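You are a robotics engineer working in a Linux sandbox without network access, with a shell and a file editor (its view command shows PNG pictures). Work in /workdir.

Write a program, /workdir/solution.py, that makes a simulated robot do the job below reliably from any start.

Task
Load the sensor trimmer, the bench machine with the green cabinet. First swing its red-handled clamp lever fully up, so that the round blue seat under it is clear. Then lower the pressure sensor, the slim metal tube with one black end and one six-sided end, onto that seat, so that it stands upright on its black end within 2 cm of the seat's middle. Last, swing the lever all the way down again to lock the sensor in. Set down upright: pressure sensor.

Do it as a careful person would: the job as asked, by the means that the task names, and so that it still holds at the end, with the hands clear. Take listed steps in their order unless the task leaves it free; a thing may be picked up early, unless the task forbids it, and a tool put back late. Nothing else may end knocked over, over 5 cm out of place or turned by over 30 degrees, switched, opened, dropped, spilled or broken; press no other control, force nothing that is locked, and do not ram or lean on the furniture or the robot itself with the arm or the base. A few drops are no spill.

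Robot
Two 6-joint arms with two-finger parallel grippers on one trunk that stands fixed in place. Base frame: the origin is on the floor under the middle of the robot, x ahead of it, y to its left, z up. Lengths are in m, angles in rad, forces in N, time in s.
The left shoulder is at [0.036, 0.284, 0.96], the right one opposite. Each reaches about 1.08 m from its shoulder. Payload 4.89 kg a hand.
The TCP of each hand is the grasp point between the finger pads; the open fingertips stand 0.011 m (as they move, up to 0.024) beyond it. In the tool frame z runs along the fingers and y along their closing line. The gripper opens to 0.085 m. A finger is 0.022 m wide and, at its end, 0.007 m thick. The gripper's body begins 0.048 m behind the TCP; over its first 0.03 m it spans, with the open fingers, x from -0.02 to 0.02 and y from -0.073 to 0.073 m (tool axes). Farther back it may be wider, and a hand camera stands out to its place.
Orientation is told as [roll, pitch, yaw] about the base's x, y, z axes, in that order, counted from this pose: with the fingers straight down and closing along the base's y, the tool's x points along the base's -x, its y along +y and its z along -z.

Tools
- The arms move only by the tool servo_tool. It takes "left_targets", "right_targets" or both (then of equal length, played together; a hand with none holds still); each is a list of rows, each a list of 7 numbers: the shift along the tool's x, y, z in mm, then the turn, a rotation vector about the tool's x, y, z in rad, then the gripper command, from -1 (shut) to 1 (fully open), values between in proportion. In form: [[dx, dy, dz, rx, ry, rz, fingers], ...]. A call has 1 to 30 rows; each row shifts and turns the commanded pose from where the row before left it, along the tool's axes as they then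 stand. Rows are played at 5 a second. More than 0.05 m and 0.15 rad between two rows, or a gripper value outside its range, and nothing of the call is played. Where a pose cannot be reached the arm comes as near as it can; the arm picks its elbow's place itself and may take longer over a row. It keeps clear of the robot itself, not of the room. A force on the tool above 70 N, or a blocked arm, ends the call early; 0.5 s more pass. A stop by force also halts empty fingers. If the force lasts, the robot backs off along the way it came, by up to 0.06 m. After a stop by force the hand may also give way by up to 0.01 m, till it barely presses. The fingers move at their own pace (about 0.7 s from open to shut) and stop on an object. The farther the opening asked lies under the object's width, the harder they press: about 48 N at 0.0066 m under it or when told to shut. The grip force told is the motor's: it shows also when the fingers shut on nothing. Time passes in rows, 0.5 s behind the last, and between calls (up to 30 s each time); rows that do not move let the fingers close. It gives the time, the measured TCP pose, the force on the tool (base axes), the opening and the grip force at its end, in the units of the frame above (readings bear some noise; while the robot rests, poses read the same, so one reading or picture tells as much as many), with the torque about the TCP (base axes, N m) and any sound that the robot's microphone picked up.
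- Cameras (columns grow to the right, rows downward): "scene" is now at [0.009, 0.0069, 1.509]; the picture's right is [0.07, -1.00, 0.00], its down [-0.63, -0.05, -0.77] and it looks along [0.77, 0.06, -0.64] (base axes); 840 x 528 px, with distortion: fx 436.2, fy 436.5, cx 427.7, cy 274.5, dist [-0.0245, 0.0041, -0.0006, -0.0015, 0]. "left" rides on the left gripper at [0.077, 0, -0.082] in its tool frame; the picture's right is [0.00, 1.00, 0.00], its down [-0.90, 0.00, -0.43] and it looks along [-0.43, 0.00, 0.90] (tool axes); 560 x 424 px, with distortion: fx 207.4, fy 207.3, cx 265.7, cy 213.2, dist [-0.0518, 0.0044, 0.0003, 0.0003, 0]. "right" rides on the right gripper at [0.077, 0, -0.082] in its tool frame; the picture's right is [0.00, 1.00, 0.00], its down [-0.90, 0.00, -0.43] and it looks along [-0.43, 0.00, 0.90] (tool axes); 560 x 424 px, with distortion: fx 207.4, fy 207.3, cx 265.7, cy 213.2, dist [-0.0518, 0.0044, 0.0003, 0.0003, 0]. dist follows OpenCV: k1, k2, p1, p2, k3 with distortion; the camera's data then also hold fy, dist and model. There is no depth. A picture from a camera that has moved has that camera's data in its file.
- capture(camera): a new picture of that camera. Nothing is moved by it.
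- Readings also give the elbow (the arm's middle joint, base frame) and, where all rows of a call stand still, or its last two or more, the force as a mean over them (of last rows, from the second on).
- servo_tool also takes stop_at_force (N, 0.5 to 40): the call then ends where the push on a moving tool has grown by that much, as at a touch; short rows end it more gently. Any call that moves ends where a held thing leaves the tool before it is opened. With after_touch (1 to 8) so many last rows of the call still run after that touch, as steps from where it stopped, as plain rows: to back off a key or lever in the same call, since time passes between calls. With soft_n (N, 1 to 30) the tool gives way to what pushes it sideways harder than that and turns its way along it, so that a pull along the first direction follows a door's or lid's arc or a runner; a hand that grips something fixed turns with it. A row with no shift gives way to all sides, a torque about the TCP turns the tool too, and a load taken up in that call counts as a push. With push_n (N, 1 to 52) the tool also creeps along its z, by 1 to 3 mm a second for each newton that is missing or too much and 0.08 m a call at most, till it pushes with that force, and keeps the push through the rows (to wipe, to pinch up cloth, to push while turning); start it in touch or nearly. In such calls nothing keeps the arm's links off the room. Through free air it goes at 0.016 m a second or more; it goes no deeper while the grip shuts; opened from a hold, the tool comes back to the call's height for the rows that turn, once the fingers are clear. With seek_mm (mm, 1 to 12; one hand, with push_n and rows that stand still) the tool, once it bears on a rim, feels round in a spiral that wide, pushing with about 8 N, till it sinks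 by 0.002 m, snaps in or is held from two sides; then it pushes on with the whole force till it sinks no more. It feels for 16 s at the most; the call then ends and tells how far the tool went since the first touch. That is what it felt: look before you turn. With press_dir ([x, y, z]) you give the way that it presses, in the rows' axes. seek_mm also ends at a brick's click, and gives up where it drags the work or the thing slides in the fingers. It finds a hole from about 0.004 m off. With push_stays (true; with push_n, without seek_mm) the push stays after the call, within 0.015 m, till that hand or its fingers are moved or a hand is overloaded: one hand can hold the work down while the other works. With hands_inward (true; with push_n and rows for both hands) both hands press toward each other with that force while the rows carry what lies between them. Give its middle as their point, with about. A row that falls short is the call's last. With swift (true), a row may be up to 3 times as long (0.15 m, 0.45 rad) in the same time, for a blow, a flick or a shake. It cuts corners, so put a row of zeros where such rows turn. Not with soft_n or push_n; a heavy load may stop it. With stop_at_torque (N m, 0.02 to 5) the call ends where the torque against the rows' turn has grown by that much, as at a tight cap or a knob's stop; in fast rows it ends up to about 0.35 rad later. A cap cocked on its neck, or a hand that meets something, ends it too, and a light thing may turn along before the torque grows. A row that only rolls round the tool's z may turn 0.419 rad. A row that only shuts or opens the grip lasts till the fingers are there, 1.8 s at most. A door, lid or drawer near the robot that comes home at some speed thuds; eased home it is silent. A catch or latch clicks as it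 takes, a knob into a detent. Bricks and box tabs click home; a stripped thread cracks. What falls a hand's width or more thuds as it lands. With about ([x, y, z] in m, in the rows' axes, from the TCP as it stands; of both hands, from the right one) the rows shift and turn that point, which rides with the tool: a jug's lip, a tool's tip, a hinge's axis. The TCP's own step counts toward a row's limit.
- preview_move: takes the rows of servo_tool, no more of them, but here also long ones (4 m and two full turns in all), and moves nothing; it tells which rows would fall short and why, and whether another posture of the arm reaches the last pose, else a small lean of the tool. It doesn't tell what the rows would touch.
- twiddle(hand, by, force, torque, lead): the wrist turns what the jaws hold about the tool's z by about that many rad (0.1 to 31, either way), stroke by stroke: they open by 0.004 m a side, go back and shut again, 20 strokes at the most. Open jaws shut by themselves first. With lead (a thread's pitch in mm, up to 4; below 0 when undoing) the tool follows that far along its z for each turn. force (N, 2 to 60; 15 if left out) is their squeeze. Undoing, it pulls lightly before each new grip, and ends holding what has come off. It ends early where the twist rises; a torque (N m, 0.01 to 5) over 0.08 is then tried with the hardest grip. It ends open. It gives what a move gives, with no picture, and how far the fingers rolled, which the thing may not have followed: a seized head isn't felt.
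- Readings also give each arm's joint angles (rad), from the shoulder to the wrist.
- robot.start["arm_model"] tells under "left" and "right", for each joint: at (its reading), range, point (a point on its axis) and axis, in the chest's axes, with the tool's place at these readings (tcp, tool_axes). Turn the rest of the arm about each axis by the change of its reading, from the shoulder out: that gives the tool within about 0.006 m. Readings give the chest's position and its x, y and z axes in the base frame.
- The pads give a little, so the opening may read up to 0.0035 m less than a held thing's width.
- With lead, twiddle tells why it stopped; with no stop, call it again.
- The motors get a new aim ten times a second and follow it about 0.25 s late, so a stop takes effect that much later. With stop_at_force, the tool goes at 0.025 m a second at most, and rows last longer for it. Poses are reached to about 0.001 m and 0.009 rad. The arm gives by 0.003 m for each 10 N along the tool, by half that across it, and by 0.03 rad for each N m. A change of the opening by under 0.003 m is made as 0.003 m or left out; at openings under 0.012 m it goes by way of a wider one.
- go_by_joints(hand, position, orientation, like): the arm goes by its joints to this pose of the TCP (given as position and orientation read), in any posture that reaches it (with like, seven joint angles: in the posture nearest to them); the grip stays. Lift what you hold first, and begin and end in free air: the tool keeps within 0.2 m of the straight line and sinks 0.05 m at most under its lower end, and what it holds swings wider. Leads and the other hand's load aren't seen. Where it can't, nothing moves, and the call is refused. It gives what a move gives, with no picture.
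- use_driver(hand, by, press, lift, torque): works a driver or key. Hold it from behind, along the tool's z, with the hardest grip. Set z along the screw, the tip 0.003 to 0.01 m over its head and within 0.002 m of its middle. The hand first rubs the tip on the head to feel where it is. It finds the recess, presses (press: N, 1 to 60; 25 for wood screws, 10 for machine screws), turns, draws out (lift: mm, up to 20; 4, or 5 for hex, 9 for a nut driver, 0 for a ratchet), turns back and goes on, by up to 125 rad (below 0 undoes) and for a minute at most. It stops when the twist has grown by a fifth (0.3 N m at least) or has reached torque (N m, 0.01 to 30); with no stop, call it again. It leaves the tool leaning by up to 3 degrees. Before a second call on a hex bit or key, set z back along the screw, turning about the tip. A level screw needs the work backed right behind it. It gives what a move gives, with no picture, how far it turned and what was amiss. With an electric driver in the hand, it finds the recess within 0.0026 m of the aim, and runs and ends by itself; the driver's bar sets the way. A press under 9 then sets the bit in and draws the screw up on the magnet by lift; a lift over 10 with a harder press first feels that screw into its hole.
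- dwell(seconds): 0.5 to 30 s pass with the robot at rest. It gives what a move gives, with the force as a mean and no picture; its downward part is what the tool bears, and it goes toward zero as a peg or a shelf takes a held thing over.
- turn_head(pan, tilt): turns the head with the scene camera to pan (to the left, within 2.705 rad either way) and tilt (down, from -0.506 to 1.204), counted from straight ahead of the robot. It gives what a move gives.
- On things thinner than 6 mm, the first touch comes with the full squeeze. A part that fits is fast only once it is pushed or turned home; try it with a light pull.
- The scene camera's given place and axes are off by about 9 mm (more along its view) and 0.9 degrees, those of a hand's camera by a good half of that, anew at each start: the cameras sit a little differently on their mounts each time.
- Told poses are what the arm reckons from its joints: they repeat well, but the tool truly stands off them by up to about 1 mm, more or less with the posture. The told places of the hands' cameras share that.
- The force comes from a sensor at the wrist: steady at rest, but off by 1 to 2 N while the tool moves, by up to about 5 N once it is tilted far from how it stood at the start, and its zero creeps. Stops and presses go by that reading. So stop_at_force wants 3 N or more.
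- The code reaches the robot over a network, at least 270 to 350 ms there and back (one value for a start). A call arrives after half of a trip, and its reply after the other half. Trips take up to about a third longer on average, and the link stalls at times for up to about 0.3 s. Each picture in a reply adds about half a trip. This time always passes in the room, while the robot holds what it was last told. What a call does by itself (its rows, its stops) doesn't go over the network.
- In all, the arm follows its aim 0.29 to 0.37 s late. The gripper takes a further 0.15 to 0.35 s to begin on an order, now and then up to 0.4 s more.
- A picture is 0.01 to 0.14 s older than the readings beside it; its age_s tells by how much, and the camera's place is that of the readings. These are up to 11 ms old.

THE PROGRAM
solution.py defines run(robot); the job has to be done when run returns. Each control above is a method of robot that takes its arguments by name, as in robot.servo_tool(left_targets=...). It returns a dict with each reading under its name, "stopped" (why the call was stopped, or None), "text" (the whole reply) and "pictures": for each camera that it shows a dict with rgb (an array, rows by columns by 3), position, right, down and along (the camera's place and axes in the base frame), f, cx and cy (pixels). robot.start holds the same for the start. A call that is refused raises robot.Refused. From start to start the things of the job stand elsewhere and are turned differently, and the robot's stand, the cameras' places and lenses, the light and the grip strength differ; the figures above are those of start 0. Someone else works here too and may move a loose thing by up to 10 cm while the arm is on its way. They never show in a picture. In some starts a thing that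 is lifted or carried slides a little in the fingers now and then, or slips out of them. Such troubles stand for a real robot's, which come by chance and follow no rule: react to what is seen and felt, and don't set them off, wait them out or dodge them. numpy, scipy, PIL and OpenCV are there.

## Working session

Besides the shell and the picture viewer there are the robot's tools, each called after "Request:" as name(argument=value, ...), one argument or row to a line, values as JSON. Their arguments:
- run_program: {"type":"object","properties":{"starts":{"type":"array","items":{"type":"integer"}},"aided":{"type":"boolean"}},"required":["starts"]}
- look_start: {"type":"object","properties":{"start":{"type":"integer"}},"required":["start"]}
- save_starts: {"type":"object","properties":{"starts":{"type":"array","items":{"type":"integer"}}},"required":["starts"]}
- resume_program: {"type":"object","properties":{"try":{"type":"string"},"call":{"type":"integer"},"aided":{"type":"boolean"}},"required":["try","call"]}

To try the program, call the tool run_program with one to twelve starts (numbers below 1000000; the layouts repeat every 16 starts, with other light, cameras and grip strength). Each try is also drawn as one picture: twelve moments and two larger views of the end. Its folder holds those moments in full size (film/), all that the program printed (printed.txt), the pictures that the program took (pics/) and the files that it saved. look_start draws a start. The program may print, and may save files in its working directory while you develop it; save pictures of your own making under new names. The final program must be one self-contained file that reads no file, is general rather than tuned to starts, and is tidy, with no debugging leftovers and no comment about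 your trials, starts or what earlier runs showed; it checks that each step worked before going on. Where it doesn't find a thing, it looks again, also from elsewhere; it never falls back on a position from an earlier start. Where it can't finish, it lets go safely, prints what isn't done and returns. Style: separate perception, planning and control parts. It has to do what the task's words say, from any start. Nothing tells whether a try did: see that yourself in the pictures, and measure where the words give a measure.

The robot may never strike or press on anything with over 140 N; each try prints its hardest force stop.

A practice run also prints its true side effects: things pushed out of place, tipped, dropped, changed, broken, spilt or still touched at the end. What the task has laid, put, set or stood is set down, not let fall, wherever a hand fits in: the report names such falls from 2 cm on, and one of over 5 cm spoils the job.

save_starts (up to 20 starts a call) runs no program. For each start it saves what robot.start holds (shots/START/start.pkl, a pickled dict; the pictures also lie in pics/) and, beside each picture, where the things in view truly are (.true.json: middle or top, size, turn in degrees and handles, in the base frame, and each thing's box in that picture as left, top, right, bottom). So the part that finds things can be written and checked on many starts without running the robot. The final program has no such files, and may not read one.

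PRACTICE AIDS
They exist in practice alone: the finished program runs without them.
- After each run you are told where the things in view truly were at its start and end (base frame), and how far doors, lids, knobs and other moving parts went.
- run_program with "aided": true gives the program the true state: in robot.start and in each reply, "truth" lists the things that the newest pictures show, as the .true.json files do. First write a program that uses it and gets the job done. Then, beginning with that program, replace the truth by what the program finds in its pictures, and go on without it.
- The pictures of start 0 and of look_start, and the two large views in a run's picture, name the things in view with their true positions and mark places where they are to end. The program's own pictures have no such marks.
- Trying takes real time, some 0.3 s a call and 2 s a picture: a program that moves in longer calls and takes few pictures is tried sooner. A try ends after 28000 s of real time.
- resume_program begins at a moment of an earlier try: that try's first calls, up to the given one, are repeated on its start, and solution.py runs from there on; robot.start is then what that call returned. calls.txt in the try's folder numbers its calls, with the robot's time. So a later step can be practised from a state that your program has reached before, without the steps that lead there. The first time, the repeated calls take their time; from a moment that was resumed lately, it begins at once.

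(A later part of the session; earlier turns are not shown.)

Request:
run_program(
  starts=[308,309,310,311,312,313,314,315],
)

```text
start 308: the program ran to its end; ended at 233 s after 131 calls; force stops 0; side effects: none; picture: runs/029_start308/film.png
truly, at the start (base frame, m): sensor trimmer clamp lever middle [0.816, 0.016, 0.947], turned to -0.0 degrees (shut 0.0, open 88.0); pressure sensor middle [0.58, 0.076, 0.853], turned -78.0 degrees; sensor trimmer nest top [0.84, 0.016, 0.85], turned 0.0 degrees
truly, at the end (base frame, m): sensor trimmer clamp lever middle [0.816, 0.016, 0.948], turned to 0.2 degrees (shut 0.0, open 88.0); pressure sensor middle [0.84, 0.016, 0.883], turned -68.0 degrees; sensor trimmer nest top [0.84, 0.016, 0.85], turned 0.0 degrees; tray for passed parts middle [0.69, -0.52, 0.845], turned -90.0 degrees
truly, parts that move: sensor trimmer clamp lever turns from 0 (shut) to 88 (open) degrees: -0 at the start, -0 to 88 on the way, 0.2 at the end; capacitor meter start button slides from 0 (shut) to 5 (open) mm: -0 at the start, -0 to -0 on the way, -0 at the end; capacitor meter discharge button slides from 0 (shut) to 5 (open) mm: -0 at the start, -0 to -0 on the way, -0 at the end; sensor trimmer start button slides from 0 (shut) to 5 (open) mm: -0 at the start, -0 to -0 on the way, -0 at the end; sensor trimmer trim switch turns from 0 (shut) to 90 (open) degrees: 0 at the start, 0 to 0 on the way, 0 at the end; sensor trimmer power switch turns from 0 (shut) to 90 (open) degrees: -0 at the start, -0 to -0 on the way, -0 at the end; capacitor meter power switch turns from 0 (shut) to 90 (open) degrees: -0 at the start, -0 to -0 on the way, -0 at the end
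Done: the sensor stands on the seat and the lever is down.

start 309: the program ran to its end; ended at 316 s after 209 calls; force stops 0; side effects: none; picture: runs/029_start309/film.png
truly, at the start (base frame, m): sensor trimmer clamp lever middle [0.816, 0.016, 0.947], turned to -0.0 degrees (shut 0.0, open 88.0); pressure sensor middle [0.568, -0.341, 0.853], turned 172.0 degrees; sensor trimmer nest top [0.84, 0.016, 0.85], turned 0.0 degrees
truly, at the end (base frame, m): sensor trimmer clamp lever middle [0.816, 0.016, 0.948], turned to 0.2 degrees (shut 0.0, open 88.0); pressure sensor middle [0.841, 0.017, 0.883], turned -156.0 degrees; sensor trimmer nest top [0.84, 0.016, 0.85], turned 0.0 degrees; motor capacitor middle [0.59, 0.385, 0.86], turned -90.0 degrees; motor capacitor middle [0.59, 0.315, 0.86], turned -90.0 degrees; capacitor meter discharge button middle [0.73, 0.36, 0.849], slid to -0.0 (shut 0.0, open 0.005)
truly, parts that move: sensor trimmer clamp lever turns from 0 (shut) to 88 (open) degrees: -0 at the start, -0 to 88 on the way, 0.2 at the end; capacitor meter start button slides from 0 (shut) to 5 (open) mm: -0 at the start, -0 to -0 on the way, -0 at the end; capacitor meter discharge button slides from 0 (shut) to 5 (open) mm: -0 at the start, -0 to -0 on the way, -0 at the end; sensor trimmer start button slides from 0 (shut) to 5 (open) mm: -0 at the start, -0 to -0 on the way, -0 at the end; sensor trimmer trim switch turns from 0 (shut) to 90 (open) degrees: 0 at the start, 0 to 0 on the way, 0 at the end; sensor trimmer power switch turns from 0 (shut) to 90 (open) degrees: -0 at the start, -0 to -0 on the way, -0 at the end; capacitor meter power switch turns from 0 (shut) to 90 (open) degrees: -0 at the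 start, -0 to -0 on the way, -0 at the end; electrical bench sensors drawer slides from 0 (shut) to 363 (open) mm: 0 at the start, 0 to 0 on the way, 0 at the end
Done: the sensor stands on the seat and the lever is down.

start 310: the program ran to its end; ended at 218 s after 120 calls; force stops 0; side effects: none; picture: runs/029_start310/film.png
truly, at the start (base frame, m): sensor trimmer clamp lever middle [0.866, -0.034, 0.947], turned to -0.0 degrees (shut 0.0, open 88.0); pressure sensor middle [0.614, -0.282, 0.853], turned 4.0 degrees; sensor trimmer nest top [0.89, -0.034, 0.85], turned 0.0 degrees
truly, at the end (base frame, m): sensor trimmer clamp lever middle [0.866, -0.034, 0.947], turned to 0.0 degrees (shut 0.0, open 88.0); pressure sensor middle [0.892, -0.036, 0.883], turned 5.0 degrees; sensor trimmer nest top [0.89, -0.034, 0.85], turned 0.0 degrees
truly, parts that move: sensor trimmer clamp lever turns from 0 (shut) to 88 (open) degrees: -0 at the start, -0 to 88 on the way, 0 at the end; capacitor meter start button slides from 0 (shut) to 5 (open) mm: -0 at the start, -0 to -0 on the way, -0 at the end; capacitor meter discharge button slides from 0 (shut) to 5 (open) mm: -0 at the start, -0 to -0 on the way, -0 at the end; sensor trimmer start button slides from 0 (shut) to 5 (open) mm: -0 at the start, -0 to -0 on the way, -0 at the end; sensor trimmer trim switch turns from 0 (shut) to 90 (open) degrees: 0 at the start, 0 to 0 on the way, 0 at the end; sensor trimmer power switch turns from 0 (shut) to 90 (open) degrees: -0 at the start, -0 to -0 on the way, -0 at the end; capacitor meter power switch turns from 0 (shut) to 90 (open) degrees: -0 at the start, -0 to -0 on the way, -0 at the end; electrical bench sensors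 drawer slides from 0 (shut) to 363 (open) mm: 0 at the start, 0 to 0 on the way, 0 at the end
Done: the sensor stands on the seat and the lever is down.

start 311: the program ran to its end; ended at 230 s after 120 calls; force stops 0; side effects: none; picture: runs/029_start311/film.png
truly, at the start (base frame, m): sensor trimmer clamp lever middle [0.866, 0.016, 0.947], turned to -0.0 degrees (shut 0.0, open 88.0); pressure sensor middle [0.615, -0.202, 0.853], turned 55.0 degrees; sensor trimmer nest top [0.89, 0.016, 0.85], turned 0.0 degrees
truly, at the end (base frame, m): sensor trimmer clamp lever middle [0.866, 0.016, 0.948], turned to 0.2 degrees (shut 0.0, open 88.0); pressure sensor middle [0.891, 0.015, 0.883], turned 56.0 degrees; sensor trimmer nest top [0.89, 0.016, 0.85], turned 0.0 degrees; tray for passed parts middle [0.74, -0.52, 0.845], turned -90.0 degrees
truly, parts that move: sensor trimmer clamp lever turns from 0 (shut) to 88 (open) degrees: -0 at the start, -0 to 88 on the way, 0.2 at the end; capacitor meter start button slides from 0 (shut) to 5 (open) mm: -0 at the start, -0 to -0 on the way, -0 at the end; capacitor meter discharge button slides from 0 (shut) to 5 (open) mm: -0 at the start, -0 to -0 on the way, -0 at the end; sensor trimmer start button slides from 0 (shut) to 5 (open) mm: -0 at the start, -0 to -0 on the way, -0 at the end; sensor trimmer trim switch turns from 0 (shut) to 90 (open) degrees: 0 at the start, 0 to 0 on the way, 0 at the end; sensor trimmer power switch turns from 0 (shut) to 90 (open) degrees: -0 at the start, -0 to -0 on the way, -0 at the end; capacitor meter power switch turns from 0 (shut) to 90 (open) degrees: -0 at the start, -0 to -0 on the way, -0 at the end; electrical bench sensors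 drawer slides from 0 (shut) to 363 (open) mm: 0 at the start, 0 to 0 on the way, 0 at the end
Done: the sensor stands on the seat and the lever is down.

start 312: the program ran to its end; ended at 292 s after 174 calls; force stops 0; side effects: none; picture: runs/029_start312/film.png
truly, at the start (base frame, m): sensor trimmer clamp lever middle [0.866, 0.016, 0.947], turned to -0.0 degrees (shut 0.0, open 88.0); pressure sensor middle [0.683, -0.16, 0.853], turned 39.0 degrees; sensor trimmer nest top [0.89, 0.016, 0.85], turned 0.0 degrees
truly, at the end (base frame, m): sensor trimmer clamp lever middle [0.866, 0.016, 0.948], turned to 0.1 degrees (shut 0.0, open 88.0); pressure sensor middle [0.89, 0.015, 0.883], turned 23.0 degrees; sensor trimmer nest top [0.89, 0.016, 0.85], turned 0.0 degrees; motor capacitor middle [0.64, 0.382, 0.86], turned -90.0 degrees; motor capacitor middle [0.64, 0.312, 0.86], turned -90.0 degrees
truly, parts that move: sensor trimmer clamp lever turns from 0 (shut) to 88 (open) degrees: -0 at the start, -0 to 88 on the way, 0.1 at the end; capacitor meter start button slides from 0 (shut) to 5 (open) mm: -0 at the start, -0 to -0 on the way, -0 at the end; capacitor meter discharge button slides from 0 (shut) to 5 (open) mm: -0 at the start, -0 to -0 on the way, -0 at the end; sensor trimmer start button slides from 0 (shut) to 5 (open) mm: -0 at the start, -0 to -0 on the way, -0 at the end; sensor trimmer trim switch turns from 0 (shut) to 90 (open) degrees: 0 at the start, 0 to 0 on the way, 0 at the end; sensor trimmer power switch turns from 0 (shut) to 90 (open) degrees: -0 at the start, -0 to -0 on the way, -0 at the end; capacitor meter power switch turns from 0 (shut) to 90 (open) degrees: -0 at the start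, -0 to -0 on the way, -0 at the end; electrical bench sensors drawer slides from 0 (shut) to 363 (open) mm: 0 at the start, 0 to 0 on the way, 0 at the end
Done: the sensor stands on the seat and the lever is down.

start 313: the program ran to its end; ended at 407 s after 224 calls; force stops 0; side effects: none; picture: runs/029_start313/film.png
truly, at the start (base frame, m): sensor trimmer clamp lever middle [0.816, 0.066, 0.947], turned to -0.0 degrees (shut 0.0, open 88.0); pressure sensor middle [0.538, 0.193, 0.853], turned 63.0 degrees; sensor trimmer nest top [0.84, 0.066, 0.85], turned 0.0 degrees
truly, at the end (base frame, m): sensor trimmer clamp lever middle [0.816, 0.066, 0.948], turned to 0.2 degrees (shut 0.0, open 88.0); pressure sensor middle [0.84, 0.064, 0.883], turned 112.0 degrees; sensor trimmer nest top [0.84, 0.066, 0.85], turned 0.0 degrees; motor capacitor middle [0.622, 0.48, 0.86], turned -90.0 degrees; motor capacitor middle [0.622, 0.55, 0.86], turned -90.0 degrees; capacitor meter discharge button middle [0.73, 0.41, 0.849], slid to -0.0 (shut 0.0, open 0.005); capacitor meter start button middle [0.73, 0.345, 0.849], slid to -0.0 (shut 0.0, open 0.005)
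truly, parts that move: sensor trimmer clamp lever turns from 0 (shut) to 88 (open) degrees: -0 at the start, -0 to 88 on the way, 0.2 at the end; capacitor meter start button slides from 0 (shut) to 5 (open) mm: -0 at the start, -0 to -0 on the way, -0 at the end; capacitor meter discharge button slides from 0 (shut) to 5 (open) mm: -0 at the start, -0 to -0 on the way, -0 at the end; sensor trimmer start button slides from 0 (shut) to 5 (open) mm: -0 at the start, -0 to -0 on the way, -0 at the end; sensor trimmer trim switch turns from 0 (shut) to 90 (open) degrees: 0 at the start, 0 to 0 on the way, 0 at the end; sensor trimmer power switch turns from 0 (shut) to 90 (open) degrees: -0 at the start, -0 to -0 on the way, -0 at the end; capacitor meter power switch turns from 0 (shut) to 90 (open) degrees: -0 at the start, -0 to -0 on the way, -0 at the end; electrical bench sensors drawer slides from 0 (shut) to 363 (open) mm: 0 at the start, 0 to 0 on the way, 0 at the end
Trying again: the sensor is not in the fingers.
Done: the sensor stands on the seat and the lever is down.

start 314: the program ran to its end; ended at 207 s after 112 calls; force stops 0; side effects: none; picture: runs/029_start314/film.png
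truly, at the start (base frame, m): sensor trimmer clamp lever middle [0.816, 0.066, 0.947], turned to -0.0 degrees (shut 0.0, open 88.0); pressure sensor middle [0.638, -0.094, 0.853], turned 155.0 degrees; sensor trimmer nest top [0.84, 0.066, 0.85], turned 0.0 degrees
truly, at the end (base frame, m): sensor trimmer clamp lever middle [0.816, 0.066, 0.948], turned to 0.2 degrees (shut 0.0, open 88.0); pressure sensor middle [0.845, 0.066, 0.883], turned 156.0 degrees; sensor trimmer nest top [0.84, 0.066, 0.85], turned 0.0 degrees; motor capacitor middle [0.59, 0.47, 0.86], turned -90.0 degrees; motor capacitor middle [0.59, 0.4, 0.86], turned -90.0 degrees; capacitor meter discharge button middle [0.73, 0.41, 0.849], slid to -0.0 (shut 0.0, open 0.005); capacitor meter start button middle [0.73, 0.345, 0.849], slid to -0.0 (shut 0.0, open 0.005)
truly, parts that move: sensor trimmer clamp lever turns from 0 (shut) to 88 (open) degrees: -0 at the start, -0 to 88 on the way, 0.2 at the end; capacitor meter start button slides from 0 (shut) to 5 (open) mm: -0 at the start, -0 to -0 on the way, -0 at the end; capacitor meter discharge button slides from 0 (shut) to 5 (open) mm: -0 at the start, -0 to -0 on the way, -0 at the end; sensor trimmer start button slides from 0 (shut) to 5 (open) mm: -0 at the start, -0 to -0 on the way, -0 at the end; sensor trimmer trim switch turns from 0 (shut) to 90 (open) degrees: 0 at the start, 0 to 0 on the way, 0 at the end; sensor trimmer power switch turns from 0 (shut) to 90 (open) degrees: -0 at the start, -0 to -0 on the way, -0 at the end; capacitor meter power switch turns from 0 (shut) to 90 (open) degrees: -0 at the start, -0 to -0 on the way, -0 at the end; electrical bench sensors drawer slides from 0 (shut) to 363 (open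) mm: 0 at the start, 0 to 0 on the way, 0 at the end
Done: the sensor stands on the seat and the lever is down.

start 315: the program ran to its end; ended at 293 s after 177 calls; force stops 0; side effects: none; picture: runs/029_start315/film.png
truly, at the start (base frame, m): sensor trimmer clamp lever middle [0.866, 0.066, 0.947], turned to -0.0 degrees (shut 0.0, open 88.0); pressure sensor middle [0.602, -0.168, 0.853], turned -24.0 degrees; sensor trimmer nest top [0.89, 0.066, 0.85], turned 0.0 degrees
truly, at the end (base frame, m): sensor trimmer clamp lever middle [0.866, 0.066, 0.947], turned to 0.0 degrees (shut 0.0, open 88.0); pressure sensor middle [0.891, 0.065, 0.883], turned -24.0 degrees; sensor trimmer nest top [0.89, 0.066, 0.85], turned 0.0 degrees; motor capacitor middle [0.64, 0.41, 0.86], turned -90.0 degrees; motor capacitor middle [0.64, 0.34, 0.86], turned -90.0 degrees
truly, parts that move: sensor trimmer clamp lever turns from 0 (shut) to 88 (open) degrees: -0 at the start, -0 to 88 on the way, 0 at the end; capacitor meter start button slides from 0 (shut) to 5 (open) mm: -0 at the start, -0 to -0 on the way, -0 at the end; capacitor meter discharge button slides from 0 (shut) to 5 (open) mm: -0 at the start, -0 to -0 on the way, -0 at the end; sensor trimmer start button slides from 0 (shut) to 5 (open) mm: -0 at the start, -0 to -0 on the way, -0 at the end; sensor trimmer trim switch turns from 0 (shut) to 90 (open) degrees: 0 at the start, 0 to 0 on the way, 0 at the end; sensor trimmer power switch turns from 0 (shut) to 90 (open) degrees: -0 at the start, -0 to -0 on the way, -0 at the end; capacitor meter power switch turns from 0 (shut) to 90 (open) degrees: -0 at the start, -0 to -0 on the way, -0 at the end; electrical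 bench sensors drawer slides from 0 (shut) to 363 (open) mm: 0 at the start, 0 to 0 on the way, 0 at the end
Done: the sensor stands on the seat and the lever is down.
```

View /workdir/runs/028_start305/film.png

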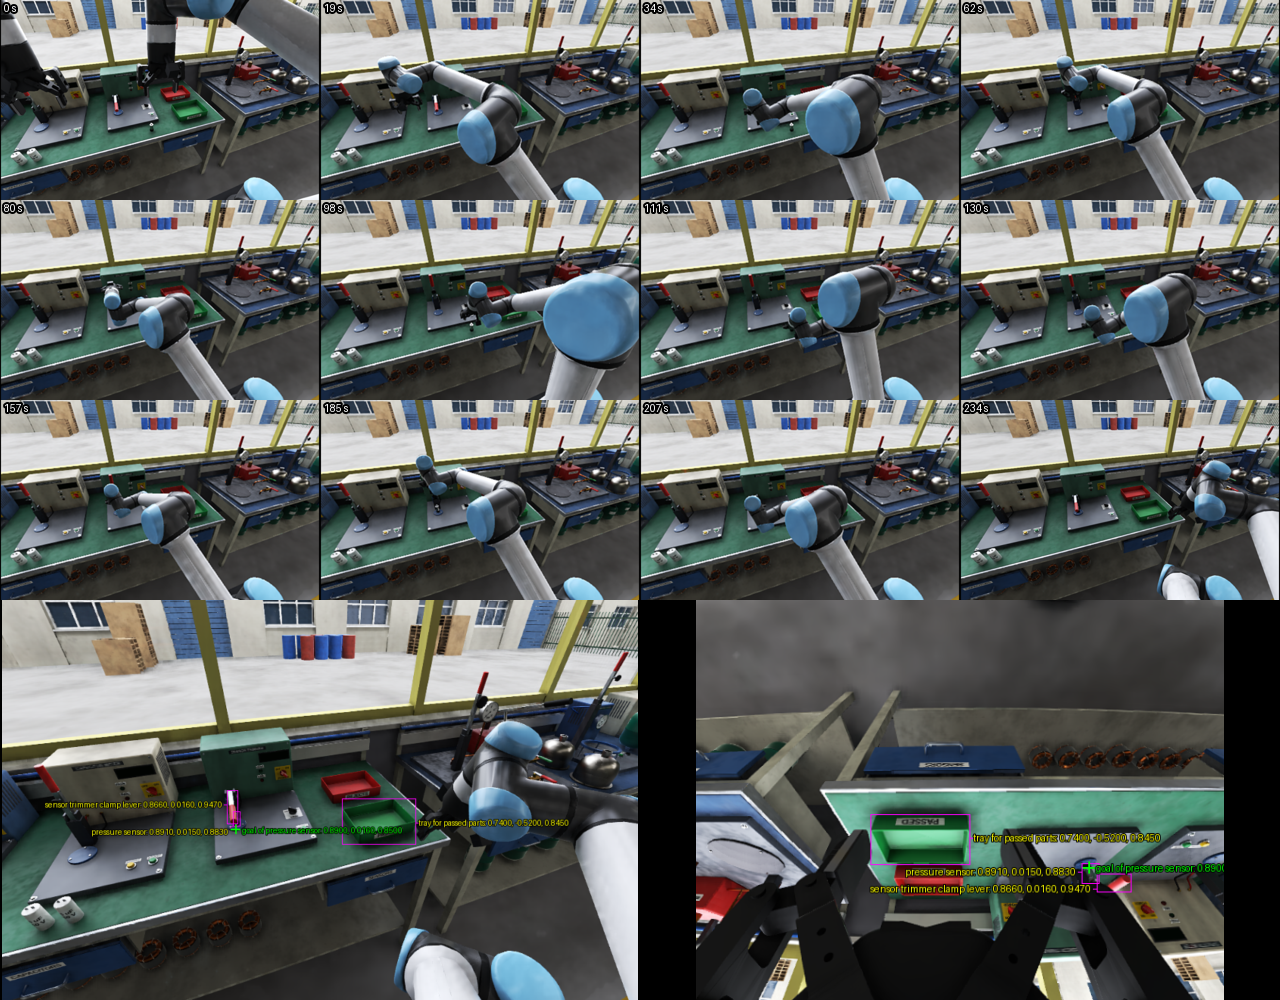

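View /workdir/runs/029_start313/film.png

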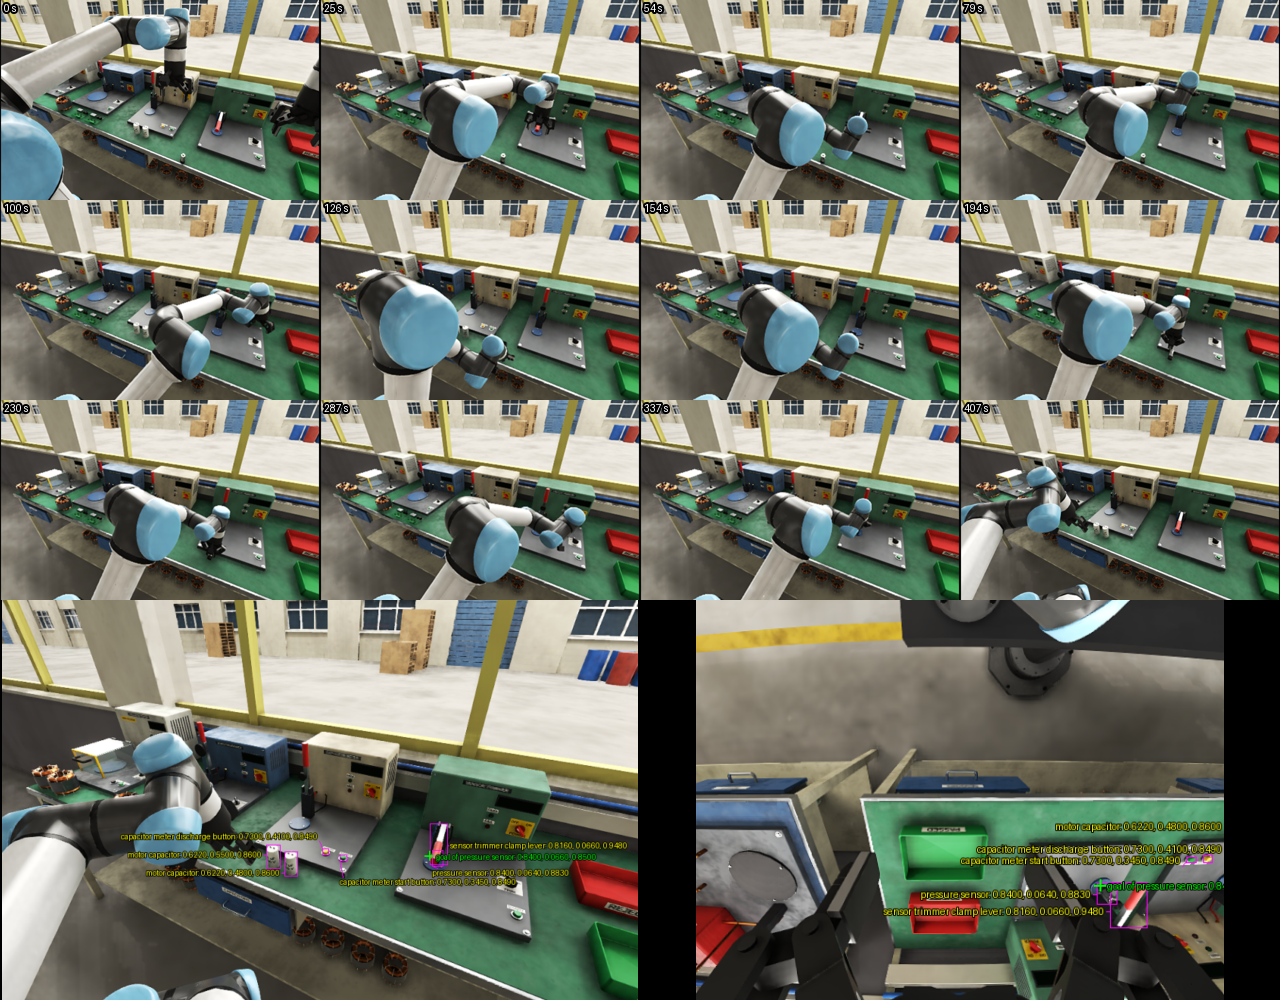

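```bash
cd /workdir && ls runs/029_start313 runs/029_start313/pics | head -120; cat runs/029_start313/printed.txt; sed -n 1,230p runs/029_start313/calls.txt | cut -c1-150
```

```text
runs/029_start313:
calls.txt
film
film.png
pics
printed.txt
solution.py

runs/029_start313/pics:
000_left.json
000_left.png
000_right.json
000_right.png
000_scene.json
000_scene.png
005_left.json
005_left.png
009_left.json
009_left.png
012_left.json
012_left.png
016_left.json
016_left.png
020_left.json
020_left.png
023_left.json
023_left.png
027_left.json
027_left.png
054_left.json
054_left.png
058_left.json
058_left.png
062_left.json
062_left.png
065_left.json
065_left.png
069_left.json
069_left.png
074_left.json
074_left.png
077_left.json
077_left.png
079_left.json
079_left.png
083_left.json
083_left.png
086_left.json
086_left.png
090_left.json
090_left.png
093_left.json
093_left.png
097_left.json
097_left.png
100_left.json
100_left.png
104_left.json
104_left.png
113_left.json
113_left.png
116_left.json
116_left.png
124_left.json
124_left.png
127_left.json
127_left.png
129_left.json
129_left.png
139_left.json
139_left.png
142_left.json
142_left.png
150_left.json
150_left.png
152_left.json
152_left.png
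154_left.json
154_left.png
160_left.json
160_left.png
167_left.json
167_left.png
171_left.json
171_left.png
176_left.json
176_left.png
178_left.json
178_left.png
180_left.json
180_left.png
185_left.json
185_left.png
188_left.json
188_left.png
191_left.json
191_left.png
194_left.json
194_left.png
203_left.json
203_left.png
207_left.json
207_left.png
210_left.json
210_left.png
212_left.json
212_left.png
215_left.json
215_left.png
218_left.json
218_left.png
222_left.json
222_left.png
230_left.json
230_left.png
259_left.json
259_left.png
Trying again: the sensor is not in the fingers.
Done: the sensor stands on the seat and the lever is down.
1 5.4 s servo_tool
2 5.8 s preview_move
3 8.2 s servo_tool
4 8.5 s capture
5 10.1 s preview_move
6 12.8 s servo_tool
7 13.1 s capture
8 14.7 s preview_move
9 17.7 s servo_tool
10 18.1 s capture
11 18.8 s preview_move
12 21.6 s servo_tool
13 21.9 s capture
14 22.5 s preview_move
15 25.5 s servo_tool
16 25.9 s capture
17 26.4 s preview_move
18 29.4 s servo_tool
19 29.8 s capture
20 30.3 s preview_move
21 33.1 s servo_tool
22 33.5 s capture
23 47.4 s preview_move
24 49.9 s servo_tool
25 54.3 s servo_tool
26 56.1 s servo_tool
27 59.4 s servo_tool
28 61.4 s servo_tool
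29 64.2 s servo_tool
30 66.7 s servo_tool
31 69.9 s servo_tool
32 71.9 s servo_tool
33 74.3 s servo_tool
34 75.9 s servo_tool
35 79.0 s servo_tool
36 80.2 s servo_tool
37 81.3 s servo_tool
38 83.8 s servo_tool
39 85.4 s servo_tool
40 85.8 s preview_move
41 89.0 s servo_tool
42 89.3 s capture
43 89.9 s preview_move
44 93.3 s servo_tool
45 93.7 s capture
46 97.5 s preview_move
47 100.3 s servo_tool
48 100.7 s capture
49 102.1 s preview_move
50 105.3 s servo_tool
51 105.7 s capture
52 108.2 s preview_move
53 110.6 s servo_tool
54 110.9 s capture
55 111.8 s preview_move
56 112.2 s preview_move
57 114.6 s servo_tool
58 115.0 s capture
59 118.2 s servo_tool
60 118.5 s capture
61 122.0 s servo_tool
62 122.3 s capture
63 124.3 s servo_tool
64 126.3 s servo_tool
65 126.7 s capture
66 127.5 s preview_move
67 130.5 s servo_tool
68 130.8 s capture
69 131.8 s preview_move
70 134.8 s servo_tool
71 135.2 s capture
72 136.0 s preview_move
73 139.2 s servo_tool
74 139.6 s capture
75 140.5 s preview_move
76 143.7 s servo_tool
77 144.1 s capture
78 144.9 s preview_move
79 149.9 s servo_tool
80 150.3 s capture
81 151.2 s preview_move
82 154.0 s servo_tool
83 154.3 s capture
84 155.1 s preview_move
85 156.7 s servo_tool
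86 159.1 s servo_tool
87 161.0 s servo_tool
88 163.2 s servo_tool
89 163.5 s preview_move
90 165.7 s servo_tool
91 166.1 s capture
92 168.2 s preview_move
93 171.1 s servo_tool
94 171.4 s capture
95 173.6 s preview_move
96 174.1 s preview_move
97 174.6 s preview_move
98 176.1 s preview_move
99 176.5 s preview_move
100 179.7 s servo_tool
101 180.0 s capture
102 183.4 s servo_tool
103 183.8 s capture
104 187.2 s servo_tool
105 187.6 s capture
106 190.3 s servo_tool
107 193.5 s servo_tool
108 196.3 s servo_tool
109 198.1 s servo_tool
110 202.3 s servo_tool
111 202.6 s preview_move
112 205.7 s servo_tool
113 206.0 s capture
114 208.4 s preview_move
115 211.2 s servo_tool
116 211.6 s capture
117 213.9 s preview_move
118 214.4 s preview_move
119 214.8 s preview_move
120 216.3 s preview_move
121 216.7 s preview_move
122 219.9 s servo_tool
123 220.3 s capture
124 223.7 s servo_tool
125 224.0 s capture
126 227.5 s servo_tool
127 227.8 s capture
128 230.3 s servo_tool
129 237.3 s servo_tool
130 239.7 s servo_tool
131 242.3 s servo_tool
132 242.7 s capture
133 244.7 s servo_tool
134 246.5 s servo_tool
135 248.7 s servo_tool
136 249.0 s preview_move
137 255.3 s servo_tool
138 255.6 s capture
139 258.1 s preview_move
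140 261.0 s servo_tool
141 261.4 s capture
142 263.8 s preview_move
143 264.3 s preview_move
144 269.9 s servo_tool
145 270.2 s capture
146 273.7 s servo_tool
147 274.1 s capture
148 277.3 s servo_tool
149 277.7 s capture
150 279.9 s servo_tool
151 286.9 s servo_tool
152 288.9 s servo_tool
153 289.2 s capture
154 290.1 s preview_move
155 291.7 s servo_tool
156 292.1 s capture
157 292.9 s preview_move
158 296.6 s servo_tool
159 296.9 s capture
160 297.8 s preview_move
161 300.4 s servo_tool
162 300.7 s capture
163 301.6 s preview_move
164 303.0 s servo_tool
165 305.8 s servo_tool
166 307.6 s servo_tool
167 309.9 s servo_tool
168 310.2 s preview_move
169 312.7 s servo_tool
170 313.0 s capture
171 313.9 s preview_move
172 314.2 s preview_move
173 316.5 s servo_tool
174 316.8 s capture
175 320.2 s servo_tool
176 320.6 s capture
177 323.8 s servo_tool
178 324.1 s capture
179 326.5 s servo_tool
180 328.5 s servo_tool
181 328.9 s capture
182 329.8 s preview_move
183 331.4 s servo_tool
184 331.8 s capture
185 332.6 s preview_move
186 337.2 s servo_tool
187 337.6 s capture
188 338.4 s preview_move
189 339.8 s servo_tool
190 342.7 s servo_tool
191 344.5 s servo_tool
192 346.8 s servo_tool
193 347.1 s preview_move
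194 348.9 s servo_tool
195 349.2 s capture
196 350.1 s preview_move
197 353.1 s servo_tool
198 357.2 s servo_tool
199 359.5 s servo_tool
200 362.5 s servo_tool
201 364.3 s servo_tool
202 366.7 s servo_tool
203 369.1 s servo_tool
204 372.4 s servo_tool
205 374.2 s servo_tool
206 377.1 s servo_tool
207 378.9 s servo_tool
208 381.7 s servo_tool
209 383.0 s servo_tool
210 384.2 s servo_tool
211 385.4 s servo_tool
212 386.6 s servo_tool
213 387.8 s servo_tool
214 389.1 s servo_tool
215 390.2 s servo_tool
216 391.5 s servo_tool
217 393.9 s servo_tool
218 395.5 s servo_tool
219 395.9 s preview_move
220 399.1 s servo_tool
221 399.5 s capture
222 400.1 s preview_move
223 403.1 s servo_tool
224 406.7 s servo_tool
```

```bash
cd /workdir && grep -n "^class \|^def \|    def " solution.py | sed -n 1,200p
```

```text
63:class Failure(Exception):
67:class OutOfReach(Failure):
71:def unit(vectors):
75:def turn(axis, degrees):
79:def direction(heading, rise=0.0):
85:def heading_of(vector):
89:def wrapped(degrees):
93:def level_distance(a, b):
97:def angle_between(a, b):
102:class Pose:
108:    def leaning(cls, position, lean, yaw):
113:    def placing(cls, point_in_tool, position, lean, yaw):
119:    def yaw(self):
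123:    def lean(self):
126:    def shifted(self, shift):
129:    def backed(self, distance):
132:    def to_base(self, points):
136:def finger_tip(gap):
141:def finger_boxes(gap):
151:def hand_boxes(gap):
158:def box_distances(points, boxes):
164:def box_points(box, spacing):
171:class Machine:
177:    def to_base(self, points):
180:    def to_own(self, points):
183:    def lever_point(self, angle, radius):
186:    def ground(self, points):
195:class Sensor:
201:    def at(self, along):
204:    def in_tool(self, pose):
207:    def in_base(self, pose):
211:    def middle(self):
215:    def tilt(self):
219:    def lying(self):
230:class View:
233:    def __init__(self, picture, mount=NO_MOUNT_ERROR):
245:    def hide_fingers(self, pose, gap):
253:    def project(self, points):
265:    def camera_rays(self, pixels):
272:    def rays(self, pixels):
275:    def shows(self, pixels):
282:    def balanced(self):
290:    def layer(self, name, blur=0.7):
305:    def bare_bench(self):
312:    def sees_through(self, points):
319:    def read(self, name, pixels, blur=0.7):
327:def outline(view, start, axis, length, radius, along=6, around=5):
340:    def rim_angles(face_seen):
360:def join(pieces):
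365:def climb(score, guess, steps, rounds):
380:def spots_in(view):
389:def match_spots(view_a, spots_a, view_b, spots_b):
404:def tracks_in(views):
417:def track_misses(views, tracks):
433:def find_mount(pictures):
438:    def misses(scaled, some):
441:    def residuals(scaled, some):
454:def colour_edge(view, colour, edge, reach):
462:def plate_outline(view, seats, yaws):
477:def machine_scores(view, poses, reach):
490:def fit_machine(views, guess, stages):
494:        def score(poses):
500:def lever_angle(view, machine):
510:def cabinet_green(view, machine):
517:def slide_machine(view, guess):
523:    def poses(rows):
533:def blue_blobs(view):
547:def spot_machine(view):
594:class SensorSigns:
597:    def __init__(self, view, feet, axes, slack=1.0):
604:    def pixels(self, levels, radius, angles):
610:    def light(self, pixels):
613:    def colour(self, pixels):
616:    def darker_inside(self, edge):
621:    def differs(self, edge):
626:    def edges(self):
640:    def bands(self):
642:        def lighter(a, b):
653:    def cues(self):
665:        def brighter(a, b):
668:        def tinted(colours):
683:def contrast(a, b):
688:def resting(machine, rows, lying):
708:def in_good_view(view, places, lying):
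717:def dark_places(view, machine, lying):
736:def sensor_odds(view, feet, axes, lying, slack=1.0):
742:def fit_resting(view, machine, guess):
746:    def fitted(row, angle_steps):
765:def resting_candidates(view, machine, lying, count=4):
787:def likeliest(sensors):
792:def find_sensor(view, machine):
800:def borne_out(sensor, views, machine):
808:def fit_held(view, pose, held):
813:    def poses(rows):
819:    def score(rows, slack):
855:def steps_along(start, way, step=0.04, step_angle=6.0):
867:class Arm:
870:    def __init__(self, start, side):
879:    def forward(self, joints):
891:    def follow(self, joints, poses):
911:class Pick:
919:class Planner:
922:    def __init__(self, hand, machine, views):
925:    def obstacles(self):
935:    def hand_points(self, poses, gap):
940:    def clearance(self, poses, gap):
943:    def wrists(self, way):
946:    def arm_fits(self, way):
951:    def reaches(self, way):
955:    def doubt(self, way, poses, gap):
965:    def is_low(self, pose):
968:    def way_to(self, goal, then=()):
970:        def raised(pose):
982:    def first_way(self, goals):
985:    def rest(self):
988:    def camera_at(self, x, y, z, lean, yaw):
991:    def way_to_see(self, point, yaw):
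997:    def way_to_see_lever(self):
1001:    def on_handle(self, angle, stroke):
1004:    def arc(self, stroke, start, end):
1007:    def standing_picks(self, sensor):
1012:    def raising_picks(self, sensor):
1021:    def raising_places(self):
1029:    def turning_picks(self, sensor):
1042:    def pick_doubt(self, pick):
1052:    def pick(self, sensor, skip=0):
1068:    def route(self, foot):
1083:    def highest_near(self, points, radius):
1091:    def level_place(self, foot):
1100:    def carrying(self, held, goal):
1123:def squared_by_fingers(held):
1129:def upright_lean(held):
1134:def held_badly(held):
1143:class Hand:
1146:    def __init__(self, robot, side):
1151:    def reading(self, name):
1155:    def pose(self):
1160:    def joints(self):
1164:    def force(self):
1168:    def gap(self):
1172:    def clicked(self):
1176:    def arrived(self):
1180:    def lost_hold(self):
1183:    def rows(self, poses):
1189:    def can_follow(self, way):
1193:    def move(self, way, step=0.04, **options):
1204:    def go(self, way, step=0.04):
1217:    def feel(self, way, force, step=0.005):
1224:    def set_gap(self, opening):
1228:    def look(self, hide_fingers=True):
1233:class LeverControl:
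1238:    def __init__(self, hand, planner):
1241:    def swing(self, up):
1259:    def grip(self, angle, stroke):
1266:    def push_to_stop(self, stroke):
1275:    def latch(self, stroke):
1288:class SensorControl:
1291:    def __init__(self, hand, planner):
1295:    def bring_on(self, sensor):
1307:    def take(self, sensor, pick):
1326:    def check_hold(self):
1332:    def look_at_hold(self):
1339:    def carry(self):
1353:    def carry_to(self, goal):
1360:    def height(self):
1366:    def set_down(self):
1388:class Job:
1391:    def __init__(self, robot):
1398:    def undone(self):
1401:    def do(self):
1422:    def work_with(self, side):
1434:    def withdraw(self):
1438:    def park(self, hand):
1443:    def spot_trimmer(self):
1457:    def survey(self, confirmed):
1477:    def locate_trimmer(self):
1486:    def look_at_lever(self):
1493:    def swing_lever(self, up):
1507:    def load_sensor(self, hint):
1530:    def find_sensor(self, hint):
1545:    def inspect(self, place):
1564:    def still_seated(self, view, sensor):
1568:    def let_go(self):
1582:def run(robot):
```

```bash
cd /workdir && sed -n 1286,1386p solution.py && sed -n 1505,1591p solution.py && python - <<'E'
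from PIL import Image, ImageDraw
import glob,os
def sheet(run,out,lo,hi,cols=6,w=280):
    fs=[f for f in sorted(glob.glob(f'runs/{run}/pics/*.png')) if lo<=int(os.path.basename(f)[:3])<=hi]
    h=int(w*424/560)
    rows=(len(fs)+cols-1)//cols
    S=Image.new('RGB',(cols*w,rows*h))
    for i,f in enumerate(fs):
        im=Image.open(f).convert('RGB').resize((w,h))
        ImageDraw.Draw(im).text((3,3),os.path.basename(f),fill=(255,255,0))
        S.paste(im,((i%cols)*w,(i//cols)*h))
    S.save(out); print(out,len(fs))
sheet('029_start313','/tmp/s313.png',74,215)
sheet('029_start309','/tmp/s309.png',70,230)
sheet('029_start312','/tmp/s312.png',70,230)
sheet('029_start315','/tmp/s315.png',70,230)
E
```

```text
class SensorControl:
    """Takes the sensor, carries it and sets it down. `held` is its pose in the tool's axes."""

    def __init__(self, hand, planner):
        self.hand, self.planner, self.held = hand, planner, None
        self.last_place, self.blocked_grips, self.regrips = None, 0, 0

    def bring_on(self, sensor):
        """Takes the sensor and sets it down again: on the seat if it can, else better placed for that."""
        self.last_place = sensor.middle
        pick = self.planner.pick(sensor, self.blocked_grips)
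        self.take(sensor, pick)
        if not self.hand.feel(pick.onward, 10.0):
            self.check_hold()
            raise Failure("the sensor met something as it was lifted")
        if pick.upright:
            self.carry()
        self.set_down()

    def take(self, sensor, pick):
        """Closes in on the sensor, looking again on the way, and grips it."""
        hand, grip = self.hand, pick.grip
        hand.opening = pick.opening
        hand.go(self.planner.way_to(grip.backed(STAND_OFF), [grip]))
        for distance in (0.05, 0.0, None):
            seen = fit_resting(hand.look(), self.planner.machine, sensor)
            if seen.score < POSSIBLE or level_distance(seen.middle, sensor.middle) > 0.008:
                raise Failure("the sensor is no longer where it was")
            if distance is None:
                break
            grip, sensor = grip.shifted((seen.middle - sensor.middle) * [1, 1, 0]), seen
            if not hand.feel([grip.backed(distance)], 8.0):
                self.blocked_grips += 1
                raise Failure("the fingers met something at the sensor")
        hand.set_gap(0.0)
        self.held = squared_by_fingers(seen.in_tool(hand.pose))
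        self.check_hold()

    def check_hold(self):
        self.last_place = self.hand.pose.to_base(self.held.middle)
        if self.hand.lost_hold:
            self.held = None
            raise Failure("the sensor is not in the fingers")

    def look_at_hold(self):
        self.check_hold()
        if abs(self.held.axis[1]) < 0.5:
            seen = fit_held(self.hand.look(hide_fingers=False), self.hand.pose, self.held)
            if seen.score > HELD_CLEARLY:
                self.held = seen

    def carry(self):
        """Carries the sensor to the seat by short legs, or to level ground if the grip has gone bad."""
        for goal in self.planner.route(self.hand.aim.to_base(self.held.foot)):
            self.look_at_hold()
            regrip = held_badly(self.held) and self.regrips < 2
            if regrip:
                self.regrips += 1
                goal = self.planner.level_place(self.hand.aim.to_base(self.held.foot))
            self.carry_to(goal)
            if regrip:
                break
        self.look_at_hold()
        self.carry_to(goal)

    def carry_to(self, goal):
        for _ in range(3):
            if self.hand.feel(self.planner.carrying(self.held, goal), 8.0):
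                return
            self.look_at_hold()
        raise Failure("the sensor meets something on its way")

    def height(self):
        """How far the held sensor's lowest part is over the ground under it."""
        sensor = self.held.in_base(self.hand.pose)
        lowest = min(sensor.foot[2], sensor.at(SENSOR_LENGTH)[2]) - SENSOR_RADIUS * np.sin(np.radians(sensor.tilt))
        return lowest - self.planner.machine.ground(sensor.middle)

    def set_down(self):
        """Lowers the sensor until it touches, lets go and backs off."""
        hand = self.hand
        for _ in range(3):
            touched = not hand.feel([hand.aim.shifted(-(max(self.height(), 0.0) + 0.010) * UP)], 4.0, 0.003)
            self.check_hold()
            if touched and self.height() < 0.004:
                break
            self.look_at_hold()
        self.held = None
        hand.set_gap(min(hand.gap + 0.028, FULL_GAP))
        hand.go([hand.aim.backed(RETREAT)], 0.015)


# ----------------------------------------------------------------------------
# The job
# ----------------------------------------------------------------------------

HEAD_POSES = ((0.0, 0.70), (0.5, 0.70), (-0.5, 0.70), (0.0, 0.45), (1.0, 0.60), (-1.0, 0.60))
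OTHER_SIDE = {"left": "right", "right": "left"}

        raise Failure(f"the lever stays at {angle:.0f} degrees")

    def load_sensor(self, hint):
        """Moves the sensor until it has been set down, and is seen, upright in the middle of the seat."""
        set_down, out_of_reach = True, 0
        for attempt in range(20):
            sensor = self.find_sensor(hint)
            off_centre = level_distance(sensor.foot, self.planner.machine.seat)
            if set_down and sensor.tilt < 5.0 and off_centre < (0.009 if attempt < 6 else 0.012):
                return sensor
            set_down, control = False, self.sensor
            try:
                control.bring_on(sensor)
                set_down, out_of_reach = True, 0
            except OutOfReach:
                out_of_reach += 1
                if out_of_reach > 2:
                    raise
                self.work_with(OTHER_SIDE[self.hand.side])
            except Failure as trouble:
                print(f"Trying again: {trouble}.")
                self.let_go()
            hint = Sensor(control.last_place - UP * SENSOR_LENGTH / 2, UP)
        raise Failure("the sensor could not be stood on the seat")

    def find_sensor(self, hint):
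        """The sensor, as near views bear it out: first where it was last seen, then all over the bench."""
        self.hand.opening = FULL_GAP
        for place in (None, *SEARCH):
            if place:
                way = self.planner.way_to(self.planner.camera_at(*place))
                if not way:
                    continue
                self.hand.go(way)
                hint = find_sensor(self.hand.look(), self.planner.machine)
            sensor = hint and self.inspect(hint.middle)
            if sensor:
                return sensor
        raise Failure("the sensor is not to be found")

    def inspect(self, place):
        """Looks at a place from near, from more sides if need be; gives the sensor if it is there."""
        machine, views, sightings, sensor = self.planner.machine, [], [], None
        for yaw in (0.0, 42.0, -42.0):
            way = self.planner.way_to_see(place, yaw)
            if not way:
                continue
            self.hand.go(way)
            views.append(self.hand.look())
            self.planner.views.append(views[-1])
            sightings.append(find_sensor(views[-1], machine))
            sensor = likeliest(borne_out(seen, views, machine) for seen in sightings if seen)
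            if sensor:
                needed = LIKELY if len(views) > 1 else np.inf if sensor.lying else CERTAIN
                if sensor.score > needed and level_distance(sensor.middle, place) < 0.05:
                    return sensor
                place = sensor.middle
        return sensor if sensor and sensor.score > LIKELY else None

    def still_seated(self, view, sensor):
        seen = fit_resting(view, self.planner.machine, sensor)
        return level_distance(seen.foot, self.planner.machine.seat) < 0.018 and seen.score > ABSENT

    def let_go(self):
        """Sets down what the hand holds, opens it and takes it clear."""
        hand = self.hand
        if self.sensor.held is not None:
            with suppress(Failure):
                return self.sensor.set_down()
        self.sensor.held, hand.aim = None, hand.pose
        if hand.lost_hold and self.planner.is_low(hand.aim):
            hand.feel([hand.aim.shifted(0.04 * UP)], 15.0)
        hand.set_gap(max(hand.opening, 0.045))
        if self.planner.is_low(hand.aim) or self.planner.clearance([hand.aim], hand.opening) < 0.015:
            hand.feel([hand.aim.backed(RETREAT)], 15.0)


def run(robot):
    job = Job(robot)
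    try:
        job.do()
        print("Done: the sensor stands on the seat and the lever is down.")
    except (Failure, robot.Refused) as trouble:
        print(f"Stopped: {trouble}. Not done: {'; '.join(job.undone) or 'take the hand further back'}.")
        if job.hand:
            with suppress(Failure, robot.Refused):
                job.let_go()
/tmp/s313.png 35
/tmp/s309.png 26
/tmp/s312.png 25
/tmp/s315.png 12
```

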